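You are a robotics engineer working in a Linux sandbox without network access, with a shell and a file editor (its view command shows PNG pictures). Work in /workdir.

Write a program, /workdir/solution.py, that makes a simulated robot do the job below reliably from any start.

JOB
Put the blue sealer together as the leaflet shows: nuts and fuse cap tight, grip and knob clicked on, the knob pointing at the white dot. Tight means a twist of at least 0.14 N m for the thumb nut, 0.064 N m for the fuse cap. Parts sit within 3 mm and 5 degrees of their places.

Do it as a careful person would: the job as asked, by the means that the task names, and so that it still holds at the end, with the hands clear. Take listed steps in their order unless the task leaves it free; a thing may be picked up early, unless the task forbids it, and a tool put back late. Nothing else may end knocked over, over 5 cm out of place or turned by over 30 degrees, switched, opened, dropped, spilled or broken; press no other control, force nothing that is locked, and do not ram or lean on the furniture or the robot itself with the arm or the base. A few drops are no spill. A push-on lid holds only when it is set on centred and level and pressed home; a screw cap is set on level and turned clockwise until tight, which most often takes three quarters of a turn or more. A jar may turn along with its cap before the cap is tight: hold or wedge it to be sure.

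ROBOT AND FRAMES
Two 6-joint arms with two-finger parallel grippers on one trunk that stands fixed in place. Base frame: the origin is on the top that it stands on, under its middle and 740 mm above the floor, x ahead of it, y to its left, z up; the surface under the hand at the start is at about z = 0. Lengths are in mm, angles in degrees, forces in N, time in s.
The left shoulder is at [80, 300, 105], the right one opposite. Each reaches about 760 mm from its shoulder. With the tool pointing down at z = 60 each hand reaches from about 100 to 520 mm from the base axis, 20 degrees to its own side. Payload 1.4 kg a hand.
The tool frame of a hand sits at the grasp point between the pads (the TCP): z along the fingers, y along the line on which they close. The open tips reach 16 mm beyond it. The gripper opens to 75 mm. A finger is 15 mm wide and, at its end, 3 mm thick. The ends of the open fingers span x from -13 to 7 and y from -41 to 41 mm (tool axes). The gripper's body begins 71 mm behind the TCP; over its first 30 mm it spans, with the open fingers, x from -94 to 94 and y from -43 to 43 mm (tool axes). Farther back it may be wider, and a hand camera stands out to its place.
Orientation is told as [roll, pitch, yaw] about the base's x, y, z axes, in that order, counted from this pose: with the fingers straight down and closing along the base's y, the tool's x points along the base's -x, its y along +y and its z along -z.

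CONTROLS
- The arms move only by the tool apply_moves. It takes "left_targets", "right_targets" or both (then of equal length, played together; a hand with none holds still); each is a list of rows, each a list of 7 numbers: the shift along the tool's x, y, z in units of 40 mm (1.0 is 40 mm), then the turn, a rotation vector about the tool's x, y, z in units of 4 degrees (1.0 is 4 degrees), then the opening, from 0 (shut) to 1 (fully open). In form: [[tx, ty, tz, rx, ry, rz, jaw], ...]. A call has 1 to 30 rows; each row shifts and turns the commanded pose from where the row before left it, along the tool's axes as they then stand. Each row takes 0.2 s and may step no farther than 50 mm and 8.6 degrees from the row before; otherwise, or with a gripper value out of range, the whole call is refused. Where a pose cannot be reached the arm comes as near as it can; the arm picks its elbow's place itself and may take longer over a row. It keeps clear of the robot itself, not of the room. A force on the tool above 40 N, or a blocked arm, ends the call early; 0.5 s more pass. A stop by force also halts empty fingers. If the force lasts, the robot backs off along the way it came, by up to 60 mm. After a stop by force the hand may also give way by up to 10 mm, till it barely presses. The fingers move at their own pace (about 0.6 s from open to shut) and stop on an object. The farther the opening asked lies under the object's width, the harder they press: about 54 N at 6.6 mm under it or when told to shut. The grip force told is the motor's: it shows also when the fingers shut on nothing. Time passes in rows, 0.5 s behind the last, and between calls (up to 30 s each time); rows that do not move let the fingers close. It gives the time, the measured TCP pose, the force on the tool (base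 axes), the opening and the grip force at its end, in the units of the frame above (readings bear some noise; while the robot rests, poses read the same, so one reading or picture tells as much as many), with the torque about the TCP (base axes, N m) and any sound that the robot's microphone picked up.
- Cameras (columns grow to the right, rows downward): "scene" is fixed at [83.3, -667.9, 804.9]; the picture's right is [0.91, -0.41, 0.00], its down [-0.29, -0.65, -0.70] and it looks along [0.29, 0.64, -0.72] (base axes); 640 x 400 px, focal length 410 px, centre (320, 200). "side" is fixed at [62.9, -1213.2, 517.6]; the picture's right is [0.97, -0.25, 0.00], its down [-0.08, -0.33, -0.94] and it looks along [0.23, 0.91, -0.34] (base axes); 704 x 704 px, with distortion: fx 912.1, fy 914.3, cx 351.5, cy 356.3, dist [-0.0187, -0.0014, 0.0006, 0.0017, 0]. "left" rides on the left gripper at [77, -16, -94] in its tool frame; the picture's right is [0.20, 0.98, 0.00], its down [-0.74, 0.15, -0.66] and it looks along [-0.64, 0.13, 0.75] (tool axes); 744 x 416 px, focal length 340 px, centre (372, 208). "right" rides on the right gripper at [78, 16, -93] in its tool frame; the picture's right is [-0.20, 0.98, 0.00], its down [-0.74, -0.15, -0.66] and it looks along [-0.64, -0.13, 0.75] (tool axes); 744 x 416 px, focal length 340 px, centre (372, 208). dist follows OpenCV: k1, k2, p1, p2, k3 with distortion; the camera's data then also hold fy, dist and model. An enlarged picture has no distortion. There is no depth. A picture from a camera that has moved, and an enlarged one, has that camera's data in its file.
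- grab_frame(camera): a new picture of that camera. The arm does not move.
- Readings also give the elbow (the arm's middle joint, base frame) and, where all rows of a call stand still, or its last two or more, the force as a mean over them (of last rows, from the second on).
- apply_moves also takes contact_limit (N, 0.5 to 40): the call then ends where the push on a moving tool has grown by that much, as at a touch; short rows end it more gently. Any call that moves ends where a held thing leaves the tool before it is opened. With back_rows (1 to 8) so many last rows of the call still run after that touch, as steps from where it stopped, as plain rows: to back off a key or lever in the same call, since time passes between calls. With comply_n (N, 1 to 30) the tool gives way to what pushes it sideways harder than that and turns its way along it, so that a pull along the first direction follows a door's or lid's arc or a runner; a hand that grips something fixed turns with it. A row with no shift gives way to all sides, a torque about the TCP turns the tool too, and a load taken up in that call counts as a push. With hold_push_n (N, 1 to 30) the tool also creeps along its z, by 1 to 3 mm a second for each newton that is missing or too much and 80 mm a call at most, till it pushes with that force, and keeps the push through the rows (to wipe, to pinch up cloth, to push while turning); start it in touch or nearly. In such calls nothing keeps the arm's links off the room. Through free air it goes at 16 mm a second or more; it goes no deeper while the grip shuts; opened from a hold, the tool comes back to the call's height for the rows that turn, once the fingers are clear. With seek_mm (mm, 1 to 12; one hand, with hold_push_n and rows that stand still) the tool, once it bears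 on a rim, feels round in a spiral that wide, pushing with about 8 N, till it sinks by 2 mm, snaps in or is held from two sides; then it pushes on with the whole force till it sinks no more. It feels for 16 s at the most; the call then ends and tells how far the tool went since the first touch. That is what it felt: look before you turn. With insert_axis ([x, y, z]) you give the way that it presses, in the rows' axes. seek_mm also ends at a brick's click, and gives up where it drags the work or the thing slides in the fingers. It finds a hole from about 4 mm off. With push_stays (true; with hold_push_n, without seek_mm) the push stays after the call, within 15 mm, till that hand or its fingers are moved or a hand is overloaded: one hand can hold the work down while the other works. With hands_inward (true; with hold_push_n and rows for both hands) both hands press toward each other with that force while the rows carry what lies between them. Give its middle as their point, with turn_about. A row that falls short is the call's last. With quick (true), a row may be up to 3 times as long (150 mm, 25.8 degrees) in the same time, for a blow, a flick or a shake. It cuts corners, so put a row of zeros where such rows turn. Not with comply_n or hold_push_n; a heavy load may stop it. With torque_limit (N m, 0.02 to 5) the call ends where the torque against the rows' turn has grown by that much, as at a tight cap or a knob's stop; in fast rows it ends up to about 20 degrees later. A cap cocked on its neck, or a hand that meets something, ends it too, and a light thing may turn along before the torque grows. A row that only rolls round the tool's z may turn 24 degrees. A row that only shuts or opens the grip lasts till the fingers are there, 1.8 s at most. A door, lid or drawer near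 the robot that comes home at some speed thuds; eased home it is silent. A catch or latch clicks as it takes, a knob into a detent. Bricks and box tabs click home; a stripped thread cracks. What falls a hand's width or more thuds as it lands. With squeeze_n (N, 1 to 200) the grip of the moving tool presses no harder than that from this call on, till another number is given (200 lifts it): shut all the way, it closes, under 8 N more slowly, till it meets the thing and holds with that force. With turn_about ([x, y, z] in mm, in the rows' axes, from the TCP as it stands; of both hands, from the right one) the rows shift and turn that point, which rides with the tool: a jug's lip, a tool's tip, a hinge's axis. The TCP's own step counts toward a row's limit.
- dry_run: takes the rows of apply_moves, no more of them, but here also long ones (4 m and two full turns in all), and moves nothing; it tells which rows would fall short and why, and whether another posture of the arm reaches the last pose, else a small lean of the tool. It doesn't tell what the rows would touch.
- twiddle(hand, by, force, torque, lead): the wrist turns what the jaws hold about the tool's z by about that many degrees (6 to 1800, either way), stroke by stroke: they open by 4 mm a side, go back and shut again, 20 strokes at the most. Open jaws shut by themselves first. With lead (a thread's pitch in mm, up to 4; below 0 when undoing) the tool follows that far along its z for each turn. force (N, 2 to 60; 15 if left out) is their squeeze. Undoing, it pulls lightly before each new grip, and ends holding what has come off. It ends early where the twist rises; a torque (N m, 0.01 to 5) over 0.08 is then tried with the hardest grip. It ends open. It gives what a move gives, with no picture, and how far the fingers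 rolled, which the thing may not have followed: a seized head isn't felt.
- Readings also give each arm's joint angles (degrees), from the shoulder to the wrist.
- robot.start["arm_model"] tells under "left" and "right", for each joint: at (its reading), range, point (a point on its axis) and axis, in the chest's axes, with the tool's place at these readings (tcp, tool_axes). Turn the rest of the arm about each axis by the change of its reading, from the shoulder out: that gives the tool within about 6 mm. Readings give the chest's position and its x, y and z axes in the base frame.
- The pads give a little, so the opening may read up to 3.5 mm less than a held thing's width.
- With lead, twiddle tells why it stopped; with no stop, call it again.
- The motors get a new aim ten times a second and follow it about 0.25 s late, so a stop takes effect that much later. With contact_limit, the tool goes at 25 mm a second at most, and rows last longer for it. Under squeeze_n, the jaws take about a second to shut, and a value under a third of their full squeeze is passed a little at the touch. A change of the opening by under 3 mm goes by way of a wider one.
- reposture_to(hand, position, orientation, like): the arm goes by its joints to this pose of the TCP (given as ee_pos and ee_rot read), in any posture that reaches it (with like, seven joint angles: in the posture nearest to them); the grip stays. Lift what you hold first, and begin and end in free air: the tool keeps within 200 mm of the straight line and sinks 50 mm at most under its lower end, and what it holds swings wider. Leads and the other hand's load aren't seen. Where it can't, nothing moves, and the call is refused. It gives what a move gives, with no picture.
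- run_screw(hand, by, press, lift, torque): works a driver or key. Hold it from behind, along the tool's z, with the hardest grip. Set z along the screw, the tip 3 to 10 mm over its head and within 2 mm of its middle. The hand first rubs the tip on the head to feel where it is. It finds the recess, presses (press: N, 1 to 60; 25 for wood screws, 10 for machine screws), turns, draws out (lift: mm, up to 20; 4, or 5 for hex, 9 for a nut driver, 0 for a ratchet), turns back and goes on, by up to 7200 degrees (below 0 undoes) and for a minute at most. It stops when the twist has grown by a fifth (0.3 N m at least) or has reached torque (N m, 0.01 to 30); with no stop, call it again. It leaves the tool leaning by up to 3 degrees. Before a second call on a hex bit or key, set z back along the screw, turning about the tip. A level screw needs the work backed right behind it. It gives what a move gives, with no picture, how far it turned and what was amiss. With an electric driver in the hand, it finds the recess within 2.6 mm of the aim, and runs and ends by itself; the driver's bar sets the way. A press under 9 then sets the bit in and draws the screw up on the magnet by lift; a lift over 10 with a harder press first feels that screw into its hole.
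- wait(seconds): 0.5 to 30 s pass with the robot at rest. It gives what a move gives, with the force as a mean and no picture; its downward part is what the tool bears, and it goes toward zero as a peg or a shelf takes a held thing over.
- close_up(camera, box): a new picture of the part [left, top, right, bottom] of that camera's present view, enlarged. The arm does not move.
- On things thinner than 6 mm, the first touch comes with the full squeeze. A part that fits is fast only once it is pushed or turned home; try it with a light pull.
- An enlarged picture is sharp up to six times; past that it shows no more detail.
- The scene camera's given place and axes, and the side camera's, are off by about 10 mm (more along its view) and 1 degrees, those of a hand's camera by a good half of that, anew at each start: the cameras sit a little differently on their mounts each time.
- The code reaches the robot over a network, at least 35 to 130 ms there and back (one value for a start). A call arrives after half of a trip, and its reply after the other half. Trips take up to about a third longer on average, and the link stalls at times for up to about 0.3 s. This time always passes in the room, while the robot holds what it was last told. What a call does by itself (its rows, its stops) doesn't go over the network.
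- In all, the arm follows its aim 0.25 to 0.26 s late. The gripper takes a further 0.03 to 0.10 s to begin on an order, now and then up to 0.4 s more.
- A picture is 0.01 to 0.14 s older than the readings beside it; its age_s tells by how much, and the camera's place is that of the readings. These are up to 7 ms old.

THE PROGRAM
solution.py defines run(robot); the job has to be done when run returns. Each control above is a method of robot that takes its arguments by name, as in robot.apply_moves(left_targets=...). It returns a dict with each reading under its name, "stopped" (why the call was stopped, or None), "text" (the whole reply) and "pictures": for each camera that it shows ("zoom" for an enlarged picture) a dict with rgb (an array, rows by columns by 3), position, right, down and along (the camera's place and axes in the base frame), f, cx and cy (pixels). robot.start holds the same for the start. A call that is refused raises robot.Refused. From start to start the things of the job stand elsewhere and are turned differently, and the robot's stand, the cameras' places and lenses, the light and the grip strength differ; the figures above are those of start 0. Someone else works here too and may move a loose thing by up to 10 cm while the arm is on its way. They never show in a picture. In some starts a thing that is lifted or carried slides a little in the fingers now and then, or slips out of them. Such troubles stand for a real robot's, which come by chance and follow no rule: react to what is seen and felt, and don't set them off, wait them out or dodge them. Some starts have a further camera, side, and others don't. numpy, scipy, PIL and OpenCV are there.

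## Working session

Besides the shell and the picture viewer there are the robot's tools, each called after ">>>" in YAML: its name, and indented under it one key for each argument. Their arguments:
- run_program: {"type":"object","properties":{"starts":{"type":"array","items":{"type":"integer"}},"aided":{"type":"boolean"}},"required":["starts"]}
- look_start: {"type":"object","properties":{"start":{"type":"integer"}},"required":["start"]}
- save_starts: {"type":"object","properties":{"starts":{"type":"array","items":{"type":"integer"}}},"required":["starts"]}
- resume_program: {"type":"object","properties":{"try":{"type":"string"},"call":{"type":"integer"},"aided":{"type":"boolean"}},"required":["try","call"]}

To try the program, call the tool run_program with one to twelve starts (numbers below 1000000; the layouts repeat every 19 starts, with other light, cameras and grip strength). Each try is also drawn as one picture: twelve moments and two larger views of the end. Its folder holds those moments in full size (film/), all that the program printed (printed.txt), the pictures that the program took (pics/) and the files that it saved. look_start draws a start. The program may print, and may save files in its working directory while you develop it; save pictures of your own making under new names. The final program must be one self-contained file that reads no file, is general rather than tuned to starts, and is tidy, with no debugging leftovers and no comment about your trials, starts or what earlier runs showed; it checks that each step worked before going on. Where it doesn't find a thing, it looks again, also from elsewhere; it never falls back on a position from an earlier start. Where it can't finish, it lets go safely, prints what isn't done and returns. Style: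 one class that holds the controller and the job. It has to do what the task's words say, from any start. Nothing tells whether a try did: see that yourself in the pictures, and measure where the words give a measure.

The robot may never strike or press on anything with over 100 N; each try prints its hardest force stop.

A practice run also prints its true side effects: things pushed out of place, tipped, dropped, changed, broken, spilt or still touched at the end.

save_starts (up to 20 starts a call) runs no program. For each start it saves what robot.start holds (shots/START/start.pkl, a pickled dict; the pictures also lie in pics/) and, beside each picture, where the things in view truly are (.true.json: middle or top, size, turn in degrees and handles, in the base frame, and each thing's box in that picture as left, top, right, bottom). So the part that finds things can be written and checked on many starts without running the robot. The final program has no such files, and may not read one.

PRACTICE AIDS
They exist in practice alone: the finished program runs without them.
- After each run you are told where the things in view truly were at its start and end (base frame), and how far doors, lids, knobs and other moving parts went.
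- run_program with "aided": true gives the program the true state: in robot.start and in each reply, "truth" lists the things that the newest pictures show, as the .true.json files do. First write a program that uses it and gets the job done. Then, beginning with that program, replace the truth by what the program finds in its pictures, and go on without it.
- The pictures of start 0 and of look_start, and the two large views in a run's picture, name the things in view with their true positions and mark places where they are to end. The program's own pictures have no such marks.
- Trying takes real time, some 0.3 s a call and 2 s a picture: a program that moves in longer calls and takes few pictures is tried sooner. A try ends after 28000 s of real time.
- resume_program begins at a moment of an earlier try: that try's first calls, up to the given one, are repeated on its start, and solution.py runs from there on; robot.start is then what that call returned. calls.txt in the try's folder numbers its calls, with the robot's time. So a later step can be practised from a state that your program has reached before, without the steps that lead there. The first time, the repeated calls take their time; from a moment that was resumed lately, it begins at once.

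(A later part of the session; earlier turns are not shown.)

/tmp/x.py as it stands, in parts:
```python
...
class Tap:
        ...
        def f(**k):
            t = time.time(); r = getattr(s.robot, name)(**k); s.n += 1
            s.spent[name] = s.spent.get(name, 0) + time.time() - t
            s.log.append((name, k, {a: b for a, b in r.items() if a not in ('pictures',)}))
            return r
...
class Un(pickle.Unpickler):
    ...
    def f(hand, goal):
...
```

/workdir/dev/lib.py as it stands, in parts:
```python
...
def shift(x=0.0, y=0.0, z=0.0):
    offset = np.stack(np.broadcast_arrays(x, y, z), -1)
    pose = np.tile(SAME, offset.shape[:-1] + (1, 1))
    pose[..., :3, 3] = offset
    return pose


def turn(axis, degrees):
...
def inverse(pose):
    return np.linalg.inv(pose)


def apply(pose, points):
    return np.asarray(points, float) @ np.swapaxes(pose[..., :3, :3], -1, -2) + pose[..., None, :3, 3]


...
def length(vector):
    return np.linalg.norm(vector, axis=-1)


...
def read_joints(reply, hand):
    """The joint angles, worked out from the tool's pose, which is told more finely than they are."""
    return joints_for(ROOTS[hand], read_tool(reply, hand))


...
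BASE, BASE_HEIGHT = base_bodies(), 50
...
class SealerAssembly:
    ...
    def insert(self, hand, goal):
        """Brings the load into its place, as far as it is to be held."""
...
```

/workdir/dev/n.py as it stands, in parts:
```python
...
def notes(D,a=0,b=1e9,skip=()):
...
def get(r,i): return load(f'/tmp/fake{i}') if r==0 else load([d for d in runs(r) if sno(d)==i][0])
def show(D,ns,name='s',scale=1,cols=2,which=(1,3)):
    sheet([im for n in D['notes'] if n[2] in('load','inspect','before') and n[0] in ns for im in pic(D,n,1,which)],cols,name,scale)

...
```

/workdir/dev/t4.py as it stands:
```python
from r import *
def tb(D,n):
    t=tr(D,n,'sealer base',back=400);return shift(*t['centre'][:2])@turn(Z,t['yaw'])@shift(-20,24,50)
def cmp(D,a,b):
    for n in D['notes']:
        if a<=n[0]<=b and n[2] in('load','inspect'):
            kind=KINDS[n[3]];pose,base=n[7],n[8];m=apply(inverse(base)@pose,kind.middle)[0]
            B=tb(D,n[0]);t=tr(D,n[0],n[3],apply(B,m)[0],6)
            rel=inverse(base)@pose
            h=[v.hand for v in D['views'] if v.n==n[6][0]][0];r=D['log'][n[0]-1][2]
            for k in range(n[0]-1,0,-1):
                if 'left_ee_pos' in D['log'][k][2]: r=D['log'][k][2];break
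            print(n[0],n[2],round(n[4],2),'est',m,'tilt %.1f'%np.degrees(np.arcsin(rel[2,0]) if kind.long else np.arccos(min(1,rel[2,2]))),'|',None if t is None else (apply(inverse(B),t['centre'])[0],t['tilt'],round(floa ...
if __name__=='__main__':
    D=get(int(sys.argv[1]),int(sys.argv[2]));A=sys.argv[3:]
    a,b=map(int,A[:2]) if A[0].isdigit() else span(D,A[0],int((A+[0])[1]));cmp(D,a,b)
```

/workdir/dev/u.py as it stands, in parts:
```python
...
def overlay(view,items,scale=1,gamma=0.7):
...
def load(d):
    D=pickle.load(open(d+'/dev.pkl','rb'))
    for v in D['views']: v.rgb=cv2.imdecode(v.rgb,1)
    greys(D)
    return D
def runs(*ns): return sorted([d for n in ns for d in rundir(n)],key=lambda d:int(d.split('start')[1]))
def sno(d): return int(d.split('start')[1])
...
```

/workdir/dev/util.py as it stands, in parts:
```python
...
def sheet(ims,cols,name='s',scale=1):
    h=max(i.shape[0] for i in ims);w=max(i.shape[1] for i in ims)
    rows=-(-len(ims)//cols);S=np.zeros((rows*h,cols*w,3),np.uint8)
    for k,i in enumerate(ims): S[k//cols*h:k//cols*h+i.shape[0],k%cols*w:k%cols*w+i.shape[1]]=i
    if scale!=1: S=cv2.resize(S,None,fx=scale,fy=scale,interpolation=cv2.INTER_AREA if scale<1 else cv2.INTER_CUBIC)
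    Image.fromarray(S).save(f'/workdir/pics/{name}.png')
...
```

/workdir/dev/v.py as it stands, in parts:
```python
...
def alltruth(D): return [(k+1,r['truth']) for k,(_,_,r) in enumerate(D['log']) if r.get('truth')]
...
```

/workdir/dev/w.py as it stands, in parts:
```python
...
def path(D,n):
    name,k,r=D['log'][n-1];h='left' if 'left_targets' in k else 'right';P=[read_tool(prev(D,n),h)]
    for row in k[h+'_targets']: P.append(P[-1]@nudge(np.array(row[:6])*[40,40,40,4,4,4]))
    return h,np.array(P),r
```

View /workdir/pics/s.png

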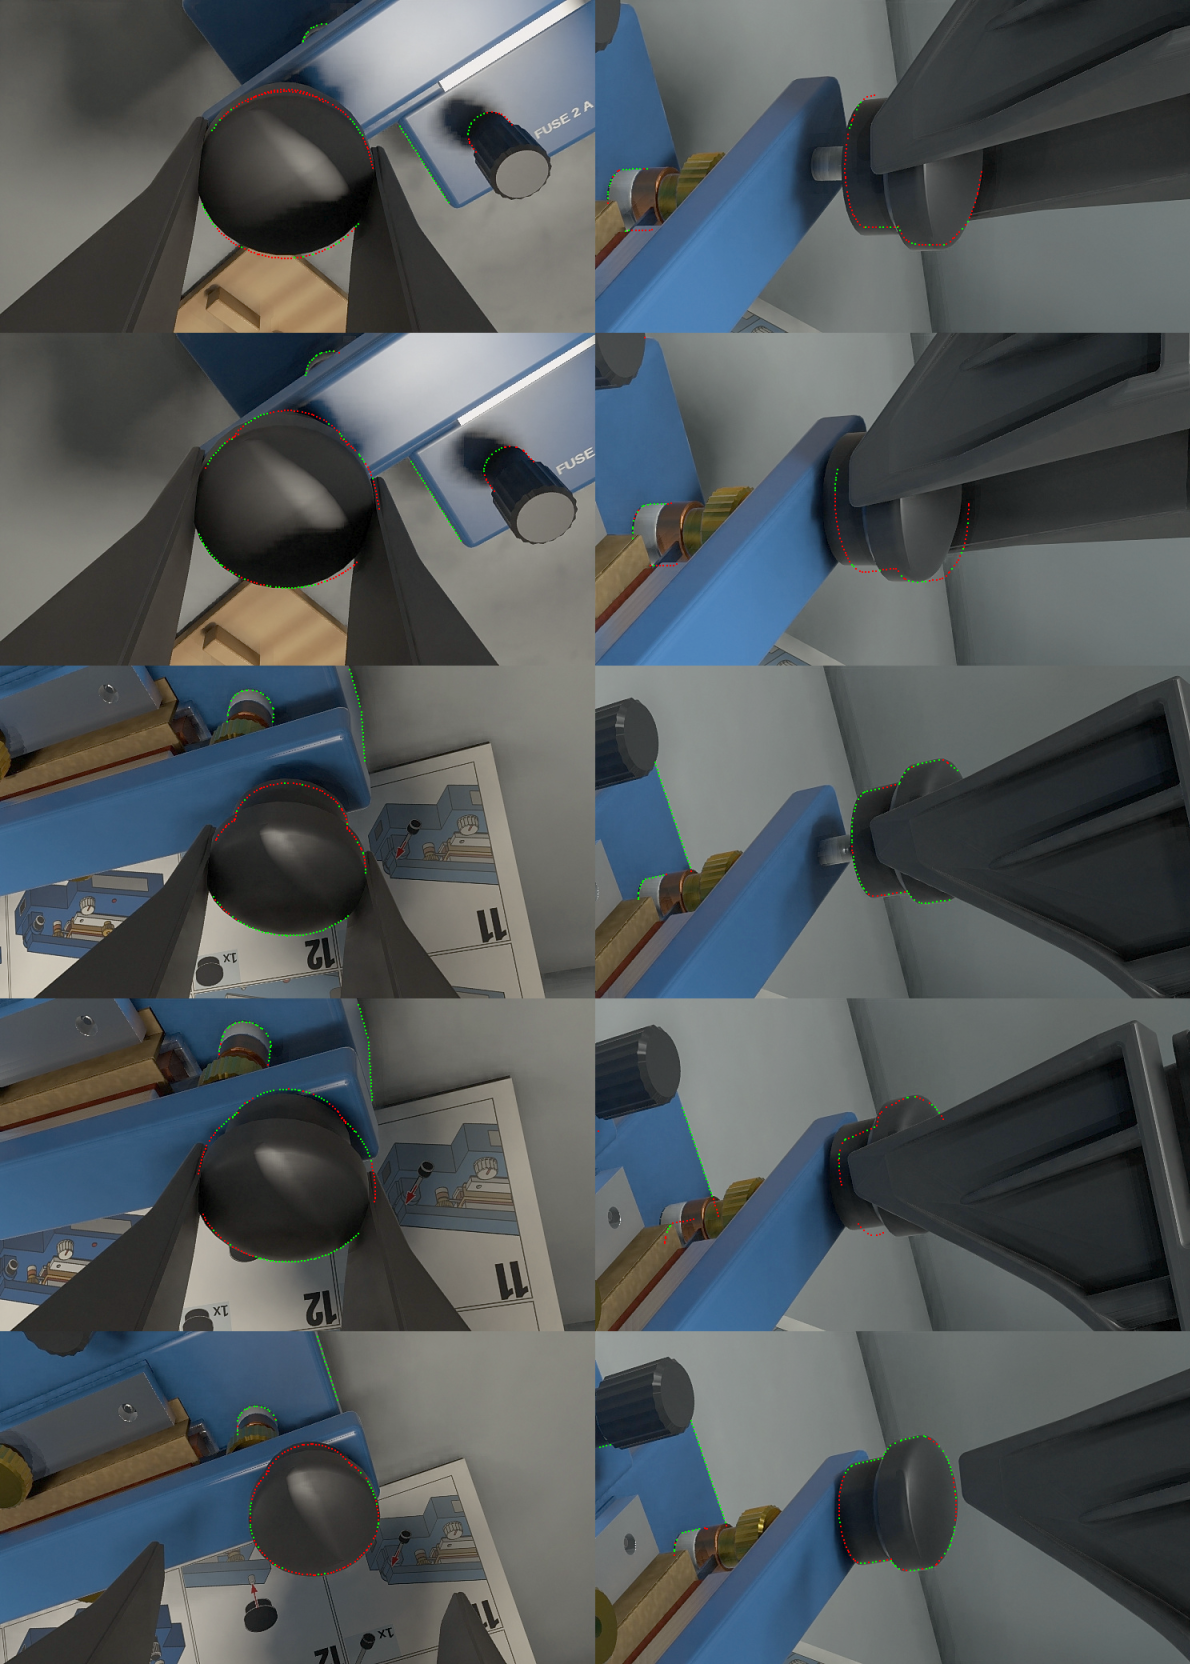

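```bash
cd /workdir/dev; export OMP_NUM_THREADS=1; python n.py 22 24 knob | cut -c1-170 | tail -32; echo; python n.py 22 25 1040 1085 | cut -c1-170; echo; python n.py 22 30 815 865 | cut -c1-170
```

```text
925 1461 examined timer knob [0.8] [ 381.7 -131.4    8.4] [-0.  0.  1.]
925 1461 plan timer knob left 3.38 True False 0.94 False
927 1463 before timer knob 0.74 [ 2.1 -1.  -0.1 -0.1  0.1 -2.5] 927
   arr | 2.9 0.9
932 1473 table 0.21 -0.25
   arr | 1.4 0.6
937 1480 gripped timer knob 25.1 [ 0.7  1.6  0.9 -0.4  0.4 -0.1]
945 1491 load timer knob 0.77 [ 1.6  0.1 -1.9  0.5 -2.9  0.7] [0.55, 0.69]
    miss [29.1  0.7] [-0.1 -0.  29.1 -1.9 -1.4 -1.2]
   arr | 2.8 0.7
951 1495 load timer knob 0.8 [-0.3  0.1  0.2  0.5 -0.4  0.8] [0.54, 0.76]
    miss [15.   0.4] [ 0.3 -0.2 15.  -0.2 -0.4 -0.2]
956 1498 load timer knob 0.8 [ 0.5 -0.2 -0.6 -0.4  4.6 -1.5] [0.66, 0.69]
    miss [6.6 1.8] [-1.2  0.7  6.6  2.2  3.7  2.9]
961 1501 load timer knob 0.84 [ 0.2 -0.2 -0.2 -0.8 -0.2 -2.3] [0.72, 0.69]
    miss [1.8 0.6] [-0.2  0.6  1.8  0.4  0.1  0.9]
963 1504 press 5 [0.2 0.5 5.3] [ 0.7  0.5 -0.5 -0.1  0.2  0.1] snap
972 1510 inspect timer knob 0.81 [-0.2 -0.4  0.2 -1.3  2.3 -4.3] [0.7, 0.74]
972 1510 setback Setback('the timer knob does not sit right')
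980 1520 inspect timer knob 0.82 [ 0.3 -0.4  0.2 -1.  -1.6 -3.3] [0.79, 0.74]
980 1520 done timer knob True

1041 1469 stroke 31 0.03 19.2 [-0.8  0.3 14. ]
1045 1478 stroke 31 0.07 19.4 [-0.7  0.4 14.5]
1049 1485 stroke 6 -0.11 19.2 [-1.6  1.4 14.3] ft hand): the torque grew by the amount 
1063 1499 tight [0.0, 0.07, 0.08, 0.11, 0.16, 0.07, 0.07, 0.12, 0.14, 0.11, 0.2, 0.28]
1069 1504 inspect fuse cap 0.43 [ 0.1  0.2  3.5 -0.1  0.1 -0. ] [0.28]
1069 1504 setback Setback('the fuse cap is not down on its seat')
1076 1510 inspect fuse cap 0.67 [-0.   0.1 -0.1  2.5  0.4  1.3] [0.75, 0.45]
1076 1510 strokes left 32 [5.2 5.2]
1081 1519 inspect fuse cap 0.61 [ 0.  -0.1 -0.7  0.1 -0.  -0. ] [0.36]

   arr | 1.4 0.7 | 0.9 1.6 1.0 1.4 1.1 | 0.6 | 0.8 1.3 0.8 | 0.6 | 1.7 0.8 | 1.1 1.2 1.4 1.4 0.7 | 0.2
853 1359 load thumb nut 0.92 [-2.  -0.2  2.7 -0.  -0.5 -0. ] [0.82, 0.94]
    miss [4.7 4.9] [ 4.4  2.1  4.7  0.6  0.2 -0.9]
858 1362 load thumb nut 0.85 [-0.3 -0.2  0.5 -0.   0.7 -0. ] [0.81, 0.16]
    miss [-1.2  4.6] [ 4.6  0.6 -1.2 -0.5 -0.5  0.1]
863 1365 load thumb nut 0.95 [ 0.4 -0.2 -0.7 -0.1 -1.1  0. ] [0.84, 0.95]
    miss [3.5 4.7] [ 3.9  2.6  3.5  0.7 -0.9 -1. ]
863 1365 setback Setback('the thumb nut does not go in')
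```

```bash
cd /workdir/dev; export OMP_NUM_THREADS=1; cat > /tmp/a.py <<'E'
import sys; sys.path.insert(0,'/workdir/dev')
from n import *
ims=[]
for st,k in ((19,1229),(22,294)):
    D=get(22,st);V={v.n:v for v in D['views']}
    n=[n for n in D['notes'] if n[2]=='base' and n[0]==k][-1];print(st,n[3],n[4])
    ims+=[overlay(V[n[5]+j],[(BASE,n[6])]) for j in (0,1)]
sheet(ims,2,'s',0.8)
E
python /tmp/a.py
```

```text
19 0.2987317917773093 [ 0.3 -0.8 -0.1 -0.  -0.2  0.5]
22 0.32375918974218937 [-2.2  4.2  0.6 -0.8  0.2  1.8]
```

View /workdir/pics/s.png

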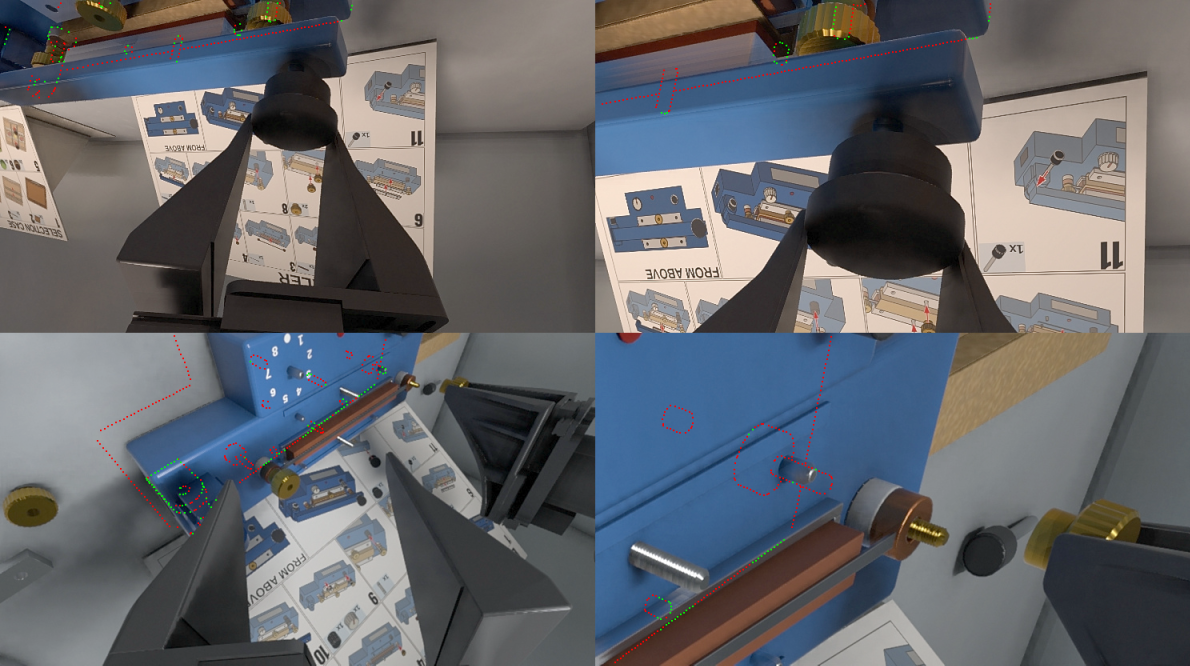

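```bash
cd /workdir/dev; export OMP_NUM_THREADS=1; cat > /tmp/a.py <<'E'
import sys; sys.path.insert(0,'/workdir/dev')
from v import *
D=get(22,22)
for i in (284,285,286,287,288,289,290,293,294,295,330,331):
    name,k,r=D['log'][i-1]
    if 'right_ee_pos' in r: print(i,name,[x for x in k if 'targets' in x],r['right_ee_pos'],r['right_joint angles'],read_joints(r,'right').round(1),r['right_wrist_force'],(r['stopped'] or '')[:150])
D=get(22,30)
notes(D,770,865,('base','arrive'))
for n,things in alltruth(D):
    if not 775<n<865 or n%4: continue
    b=[t for t in things if t['name']=='sealer base']
    if not b: continue
    B=shift(*b[0]['centre'][:2])@turn(Z,b[0]['yaw'])@shift(-20,24,50)
    o=[(apply(inverse(B),t['centre'])[0].round(1).tolist(),t['tilt']) for t in things if t['name']=='thumb nut' and length(apply(inverse(B),t['centre'])[0]-(0,25,20))<40]
    print(n,o,end=';')
show(D,[n[0] for n in D['notes'] if n[2]=='load' and 770<n[0]<865][1:9:3],cols=2,scale=0.8)
E
python /tmp/a.py | cut -c1-1500
```

```text
284 apply_moves ['left_targets'] [210.3, -290.3, 261.3] [0.2, -46.6, 0.0, 106.5, 74.6, 88.2, 5.0] [  0.4 -46.7  16.6 -15.4   1.6  -5.2] [-0.3, -0.6, 0.4] 
285 apply_moves ['left_targets'] [210.3, -290.3, 261.3] [0.2, -46.6, 0.0, 106.5, 74.6, 88.2, 5.0] [  0.4 -46.7  16.6 -15.4   1.6  -5.2] [-0.5, 0.9, -0.7] 
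286 apply_moves ['left_targets'] [210.3, -290.3, 261.3] [0.2, -46.6, 0.0, 106.5, 74.6, 88.2, 5.0] [  0.4 -46.7  16.6 -15.4   1.6  -5.2] [0.5, -0.3, 0.0] 
287 apply_moves ['left_targets'] [210.3, -290.3, 261.3] [0.2, -46.6, 0.0, 106.5, 74.6, 88.2, 5.0] [  0.4 -46.7  16.6 -15.4   1.6  -5.2] [0.8, 0.2, -0.5] 
288 apply_moves ['left_targets'] [210.3, -290.3, 261.3] [0.2, -46.6, 0.0, 106.5, 74.6, 88.2, 5.0] [  0.4 -46.7  16.6 -15.4   1.6  -5.2] [0.1, 0.4, 0.2] 
289 apply_moves ['left_targets'] [210.3, -290.3, 261.3] [0.2, -46.6, 0.0, 106.5, 74.6, 88.2, 5.0] [  0.4 -46.7  16.6 -15.4   1.6  -5.2] [0.3, 0.1, 0.7] 
290 apply_moves ['right_targets'] [381.4, 233.9, 184.0] [50.2, 54.2, 0.0, 29.6, 47.8, 68.6, 56.0] [ 50.2  54.1 -60.3 -42.3  21.4 -55.9] [-1.7, -2.2, -1.8] 
295 apply_moves ['right_targets'] [212.8, -287.9, 266.9] [0.3, -46.4, 0.0, 105.7, 74.2, 87.4, 5.2] [  0.1 -46.3  15.6 -15.8   2.7  -5.1] [0.4, 0.8, 0.3] 
330 apply_moves ['left_targets'] [211.8, -288.8, 262.4] [1.0, -46.5, 0.0, 106.5, 74.2, 88.4, 4.9] [  1.2 -46.6  16.5 -15.8   1.5  -5. ] [0.2, -0.7, 0.2] 
331 apply_moves ['right_targets'] [335.3, 305.3, 196.2] [57.4, 59.4, 0.0, 24.4, 35.9, 68.3, 53.0] [ 57.4  59.3 -65.4 -54.3  21.8 -53. ] [-2.3, -1.9, -1.8] stopped in row 19 (right hand): the arm was blocked; the commanded pose is now the measured one
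770 1258 load thumb nut 0.84 [ 0.6 -0.5 -0.8  0.   0.2 -0. ] [0.9, -0.11]
    miss [3.6 3.7] [ 3.7  0.   3.6 -0.6  0.3 -1. ]
778 1265 load thumb nut 0.86 [ 0.2 -0.4 -0.2 -0.   0.1  0. ] [0.83, 0.51]
    miss [14.7  2.1] [-2.1 -0.3 14.7  0.9 -0.6  0.4]
783 1268 load thumb nut 0.78 [ 0.5 -0.5 -0.7 -0.   0.2 -0. ] [0.8, 0.08]
    miss [12.3  1.5] [-1.4 -0.7 12.3 -0.1  0.   0.3]
789 1272 load thumb nut 0.86 [-0.5 -0.4  0.7 -0.   0.2 -0. ] [0.83, 0.58]
    miss [15.2  0.6] [ 0.4  0.4 15.2  0.2  0.1 -0.1]
794 1275 load thumb nut 0.82 [ 0.3 -0.4 -0.5 -0.  -0.1  0. ] [0.82, 0.05]
    miss [9.7 0.4] [ 0.3 -0.3  9.7  0.2  0.1  0. ]
800 1285 load thumb nut 0.81 [ 0.1 -0.5 -0.1  0.  -0.  -0. ] [0.81, 0.09]
    miss [9.8 0.4] [-0.2  0.4  9.8  0.5 -0.3  0.3]
853 1359 load thumb nut 0.92 [-2.  -0.2  2.7 -0.  -0.5 -0. ] [0.82, 0.94]
    miss [4.7 4.9] [ 4.4  2.1  4.7  0.6  0.2 -0.9]
858 1362 load thumb nut 0.85 [-0.3 -0.2  0.5 -0.   0.7 -0. ] [0.81, 0.16]
    miss [-1.2  4.6] [ 4.6  0.6 -1.2 -0.5 -0.5  0.1]
863 1365 load thumb nut 0.95 [ 0.4 -0.2 -0.7 -0.1 -1.1  0. ] [0.84, 0.95]
    miss [3.5 4.7] [ 3.9  2.6  3.5  0.7 -0.9 -1. ]
863 1365 setback Setback('the thumb nut does not go in')
776 [([-0.8, 26.3, 33.0], 1)];780 [([0.2, 26.3, 31.0], 0)];784 [([1.2, 28.4, 33.0], 0)];788 [([2.2, 27.4, 34.0], 0)];792 [([2.2, 27.4, 28.0], 0)];796 [([1.2, 28.4, 28.0], 1)];800 [([1.2, 28.4, 28.0], 1)];804 [([2.2, 27.4, 28.0], 1)];808 [([4.2, 26.5, 28.0], 1)];812 [([4.1, 29.5, 32.0], 0)];816 [([1.2, 27.4, 33.0], 0)];820 [([6.3, 25.6, 30.0], 0)];824 [([6.2, 26.6, 28.0], 1)];828 [([2.3, 24.4, 28.0], 0)];832 [([3.3, 24.4, 28.0], 0)];836 [([0.1, 29.3, 30.0], 1)];840 [([2.3, 23.4, 28.0], 1)];844 [([4.3, 23.5, 34.0], 1)];848 [([5.1, 31.5, 32.0], 1)];852 [([5.0, 32.5, 23.0], 1)];856 [([5.0, 32.5, 22.0], 1)];860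 [([4.0, 32.5, 22.0], 1)];864 [([4.0, 33.5, 43.0], 1)];
```

View /workdir/pics/s.png

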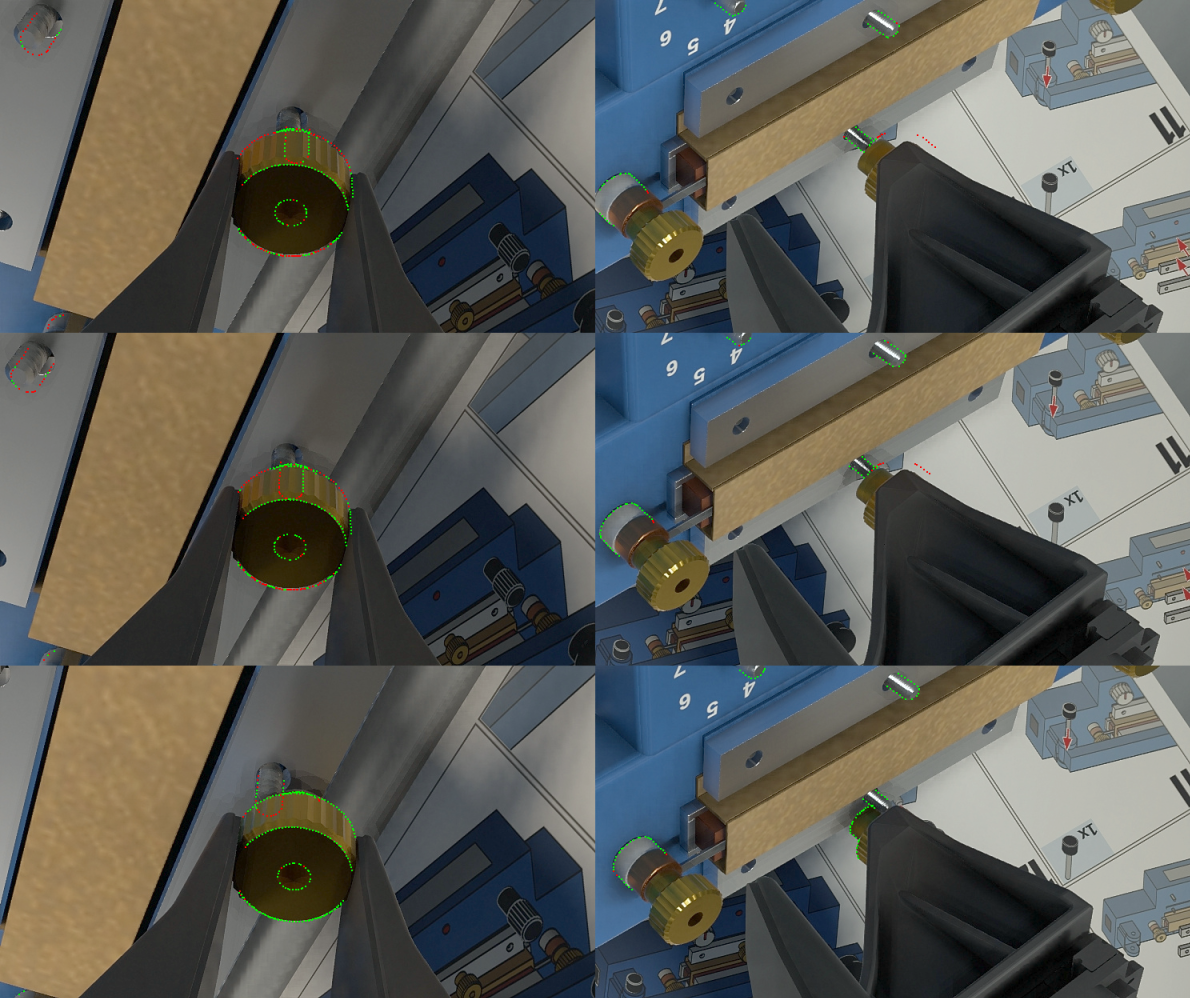

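```bash
cd /workdir/dev; export OMP_NUM_THREADS=1; cat p1.py; cat > /tmp/a.py <<'E'
import sys; sys.path.insert(0,'/workdir/dev')
from n import *
rows=[]
for d in runs(22):
    D=pickle.load(open(d+'/dev.pkl','rb'));N=D['notes']
    print(sno(d),'wall',D['limits'][1,:2].round(),'base',D['base'][:2,3].round(),end=' | ')
    for i,n in enumerate(N):
        if n[2]=='plan':
            nxt=next((m for m in N[i+1:] if m[2] in('plan','setback','load')),None)
            if n[5]>5.5: print(f"{n[3].split()[-1]}{n[5]:.0f}{'' if n[6] else 'n'}{'r' if n[9] else ''}{'!' if nxt and nxt[2]=='setback' else ''}",end=' ')
    print()
    for i,(name,k,r) in enumerate(D['log'],1):
        for key in r:
            if 'reach' in key or 'body' in key: rows.append((sno(d),i,key[:60],str(r[key])[:170]))
import collections
print(len(rows));c=collections.Counter((r[0]) for r in rows);print(c)
for r in rows:
    if r[0]==30 and r[1]>1400: print(r)
E
python /tmp/a.py | cut -c1-420
```

```text
from u import *
def ideal(i):
    D=start(i)
    class R: start=D
    s=SealerAssembly(R);s.base=true_base(i);T=truth(i);by=s.base[1,3]
    s.limits=np.array([(-200,-600,0),(700,by+385,800.)])
    s.fixtures=[(LEAFLET,shift(510,by-10)@LEANING)]
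    s.joints=lambda h:PARKED
    for p in s.parts:
        ts=[t for t in T if t['name']==p.kind.name]
        if not ts: continue
        t=ts[0];T.remove(t);k=p.kind;p.pose=shift(*t['centre'][:2])@turn(Z,t['yaw']+(90 if k is PIN else 0))@(shift(-18) if k is PIN else SAME)@k.rests[0]
        if k is PIN: p.pose=shift(z=t['centre'][2]-7)@p.pose
        if k is ELEMENT: s.fixtures.append((BOARD,levelled(p.pose,0)@shift(0,-35)@turn(Z,0)));p.pose=shift(z=14)@p.pose
    room=pickle.load(open("room.pkl","rb"))
    if i in room: l,w,b=room[i];s.fixtures=[(LEAFLET,l),(BOARD,b)];s.limits[1,1]=w
    b=s.board
    next(p for p in s.parts if p.kind is FUSE).pose=b@shift(-60,-30,8)
    return s
if __name__=='__main__':
  for i in map(int,sys.argv[1:]):
    s=ideal(i);out=[];t0=time.time()
    for kind,goal in STEPS:
        txt=kind.name.split()[-1]+':'
        for n in range(3):
            p=s.plan([p for p in s.parts if p.kind is kind],goal)
            if p is None: txt+='FAIL';break
            tool=p.start@kind.grasps[p.grasp]
            txt+=f"{p.hand[0]}{np.degrees(np.arccos(-tool[2,2].clip(-1,1))):.0f}/{p.cost:.0f}{'H' if p.passing else ''}{'r' if kind.rough[p.grasp] else ''} "
            if p.final: break
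            p.part.pose=p.end
        s.parts.remove(p.part if p else [q for q in s.parts if q.kind is kind][0]);s.sealer=s.sealer+placed(kind.bodies,goal);out.append(txt.strip())
    print(i,round(time.time()-t0),' '.join(out))
19 wall [699. 432.] base [358.  58.] | strip7n! arm6nr 
20 wall [697. 533.] base [417. 155.] | strip10nr! strip11nr pin6 
21 wall [686. 430.] base [399.  60.] | bar7 pin9! 
22 wall [713. 734.] base [436. 337.] | pin6 
23 wall [706. 429.] base [405.  62.] | pin6nr! pin7nr! pin7nr! pin8nr! pin8nr! pin9nr! pin10nr! pin9nr! 
24 wall [707. 635.] base [434. 251.] | bar8nr strip7n! strip8n pin9nr pin6! pin6! pin6 
25 wall [721. 431.] base [436.  21.] | bar7 pin6nr 
26 wall [704. 434.] base [429.  48.] | cover8nr! cover9nr! cover12nr! cover14nr! cover13nr! 
27 wall [701. 634.] base [430. 255.] | cover9nr strip7n! strip8n strip9nr 
28 wall [718. 735.] base [379. 364.] | strip8! strip9! strip8! strip14nr! strip10r! strip6! strip14nr! strip14nr! 
29 wall [699. 635.] base [408. 246.] | pin6nr! pin7nr! pin8nr! pin8nr! pin8nr! pin8nr! pin8nr! pin8nr! pin8nr! 
30 wall [697. 736.] base [431. 350.] | strip10nr! strip11n! strip11nr! strip8n! strip8n 
17
Counter({30: 5, 29: 3, 26: 2, 19: 1, 21: 1, 23: 1, 24: 1, 25: 1, 27: 1, 28: 1})
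(30, 1435, 'left hand out of reach, approached as far as the arm can', "row 3 (row 3: the arm would meet the robot's body; short by 6.0 mm and 0.0 degrees)")
(30, 1459, 'left hand out of reach, approached as far as the arm can', "row 4 (row 4: the arm would meet the robot's body; short by 6.0 mm and 0.0 degrees)")
(30, 1482, 'left hand out of reach, approached as far as the arm can', "row 9 (row 9: the arm can't take that pose from this posture; short by 4.0 mm and 1.0 degrees)")
(30, 1485, 'right hand out of reach, approached as far as the arm can', "row 17 (row 17: the arm can't take that pose from this posture; short by 25.0 mm and 4.0 degrees)")
```

```bash
cd /workdir/dev; export OMP_NUM_THREADS=1; python n.py 22 28 480 740 | grep -v "^   arr" | cut -c1-150 | head -60; python n.py 22 30 495 680 | cut -c1-150 | grep -v "load\|miss" | head -50
```

```text
483 754 load clamp strip 0.87 [-0.   0.   0.4 -0.   0.   0.1] [0.96, 0.7]
    miss [11.4  0.9] [ 0.1  0.7 11.3 -0.4  0.1  0.2]
492 762 inspect clamp strip 0.87 [-0.1 -0.1  0.9 -1.3  0.1 -0.7] [0.94, 0.56]
492 762 done clamp strip True
496 777 examined clamp strip [0.69] [595.3  25.1   4.2] [-0. -0.  1.]
499 783 setback Setback('the left arm was stopped: out of reach')
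501 787 examined clamp strip [0.13] [611.8   9.4   4.1] [ 0. -0.  1.]
513 814 guess clamp strip
513 814 examined clamp strip [0.67] [595.5  21.9   4. ] [0. 0. 1.]
533 866 guess clamp strip
533 866 examined clamp strip [0.72] [583.7  31.4   4. ] [0. 0. 1.]
554 917 guess clamp strip
554 917 examined clamp strip [0.18] [525.5  23.1  10. ] [0. 1. 0.]
566 946 guess clamp strip
566 946 examined clamp strip [0.32] [543.7  34.9   4. ] [0. 0. 1.]
578 977 guess clamp strip
578 977 examined clamp strip [0.5] [538.9  33.6  13.2] [ 0. -0.  1.]
578 977 plan clamp strip left 7.53 True False 0.85 False
580 982 before clamp strip 0.16 [ 1.  -6.9 -0.2  0.1  0.2  1.1] 580
580 982 setback Setback('the clamp strip is not where it was')
584 990 guess clamp strip
584 990 examined clamp strip [0.75] [547.1  35.5   4. ] [0. 0. 1.]
584 990 plan clamp strip left 8.77 True False 0.87 False
586 995 before clamp strip 0.19 [-9.  -3.7 -0.  -0.2 -0.  -0.2] 586
586 995 setback Setback('the clamp strip is not where it was')
594 1009 guess clamp strip
594 1009 examined clamp strip [0.68] [543.8  33.5   4. ] [0. 0. 1.]
594 1009 plan clamp strip left 8.41 True False 0.87 False
596 1015 before clamp strip 0.47 [-3.9 -7.1 -0.1  0.2  0.4 -0.4] 596
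601 1024 table 8.96 -0.56
610 1037 gripped clamp strip 0.0 [-0.7  0.6 -0.3 -0.2 -0.2 -0.1]
610 1037 setback Setback('the clamp strip was not caught')
626 1075 guess clamp strip
626 1075 examined clamp strip [0.77] [546.1  36.    4. ] [0. 0. 1.]
626 1075 plan clamp strip left 14.34 False False 0.97 True
628 1081 before clamp strip 0.58 [ 1.1 -1.5  0.3 -0.7  0.4  0.5] 628
634 1090 gripped clamp strip 19.1 [ 0.5  0.6 -2.6  0.   0.   0. ]
636 1092 setback Setback('the clamp strip slipped out of the left hand')
671 1167 guess clamp strip
671 1167 examined clamp strip [0.39] [ 356.8 -109.6    0.4] [ 0.  1. -0.]
701 1234 guess clamp strip
701 1234 examined clamp strip [0.5] [ 317.5 -127.6  -19.2] [-0.  1. -0.]
701 1234 setback Setback("the clamp strip can't be reached")
705 1247 guess clamp strip
705 1247 examined clamp strip [0.28] [ 328.4 -128.   -11.8] [-0.1  1.   0.2]
723 1285 guess clamp strip
723 1285 examined clamp strip [0.43] [ 312.  -127.1   19.8] [-0.  1. -0.]
723 1285 plan clamp strip right 9.92 True True 1.0 True
725 1292 before clamp strip 0.49 [ 1.2  0.1  2.7 -0.9  0.1  0.1] 725
730 1300 gripped clamp strip 3.1 [ 0.5  0.9  1.3 -0.2 -0.1  0.2]
730 1300 setback Setback('the clamp strip was not caught')
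505 829 inspect clamp strip 0.95 [-0.1  0.4  0.5 -0.9 -0.1 -0.2] [0.9, 0.65]
505 829 done clamp strip True
508 841 examined clamp strip [0.88] [587.2  21.4   5.1] [ 0. -0.  1.]
508 841 plan clamp strip right 10.46 False False 0.86 True
510 847 before clamp strip 0.74 [-0.9  1.3  0.4 -0.5  1.   0.1] 510
   arr | 7.0 1.4
515 855 table 0.92 1.35
   arr | 2.1 3.0 5.3 2.4 1.1
523 867 gripped clamp strip 0.1 [-5.3 -0.1 -2.1  0.  -0.9 -0.2]
523 867 setback Setback('the clamp strip was not caught')
535 899 guess clamp strip
535 899 examined clamp strip [0.8] [584.8  22.6   4. ] [0. 0. 1.]
535 899 plan clamp strip right 10.96 False False 0.87 False
537 905 before clamp strip 0.61 [ 0.7 -0.1  0.3 -0.4 -0.   0.2] 537
   arr | 7.3 0.5
542 913 table 0.6 0.29
   arr | 1.3
546 918 gripped clamp strip 19.2 [-1.4 -0.6 -0.6  0.  -0.3  0.2]
548 920 setback Setback('the clamp strip slipped out of the right hand')
564 956 guess clamp strip
564 956 examined clamp strip [0.81] [579.7  15.1   4. ] [0. 0. 1.]
564 956 plan clamp strip right 11.39 False False 0.87 True
566 961 before clamp strip 0.27 [ 2.2 11.5 -0.1  0.1  0.2  0.9] 566
   arr | 7.0 3.4 0.8
572 970 table 0.48 -0.28
   arr | 2.0 0.9
577 977 gripped clamp strip 0.0 [-1.6  0.1 -0.1 -0.1 -0.  -0.3]
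577 977 setback Setback('the clamp strip was not caught')
593 1014 guess clamp strip
593 1014 examined clamp strip [0.83] [510.5  12.9   4. ] [0. 0. 1.]
593 1014 plan clamp strip right 8.12 False False 0.98 False
595 1021 before clamp strip 0.62 [ 3.8 -2.2  1.  -0.4  0.2  0.1] 595
596 1022 setback Setback('the right arm was stopped: out of reach')
600 1034 guess clamp strip
600 1034 examined clamp strip [0.74] [510.8  14.7   4. ] [0. 0. 1.]
600 1034 plan clamp strip right 8.4 False False 0.94 False
602 1040 before clamp strip 0.66 [-4.1 -1.6  0.4 -0.4  0.3  0.1] 602
   arr | 11.1 1.3
607 1048 table -0.55 0.05
   arr | 2.5 1.1
612 1055 gripped clamp strip 18.8 [-0.4  1.3  0.8  0.1  0.1 -0. ]
622 1074 examined clamp strip [0.79] [194.5 111.6   4.7] [-0. -0.  1.]
622 1074 plan clamp strip left 3.27 True False 0.99 False
624 1078 before clamp strip 0.97 [-1.2 -0.1 -0.  -0.1 -0.4 -0.3] 624
   arr | 7.6 0.8
629 1086 table -0.85 -0.23
   arr | 1.3 0.5
634 1093 gripped clamp strip 19.3 [-0.8  1.1  0.4  0.1 -0.2 -0.2]
   arr | 2.7 1.6 1.4 0.9
664 1121 inspect clamp strip 0.95 [0.4 0.6 0.5 0.3 0.1 0. ] [0.88, 0.81]
```

```bash
cd /workdir; ls runs/022_start28/film | head -20; python - <<'E'
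import sys; sys.path.insert(0,'/workdir/dev')
import os; os.chdir('/workdir/dev')
from u import *
ims=[np.array(Image.open(f'/workdir/shots/{i}/pics/'+[f for f in os.listdir(f'/workdir/shots/{i}/pics') if 'scene' in f and f.endswith('png')][0]).convert('RGB')) for i in (9,7)]
sheet([cv2.resize(im,None,fx=1.3,fy=1.3,interpolation=cv2.INTER_CUBIC) for im in ims],2,'s',1)
E
```

```text
00_0s.png
01_59s.png
02_126s.png
03_220s.png
04_339s.png
05_471s.png
06_719s.png
07_938s.png
08_1162s.png
09_1444s.png
10_1691s.png
11_2049s.png
```

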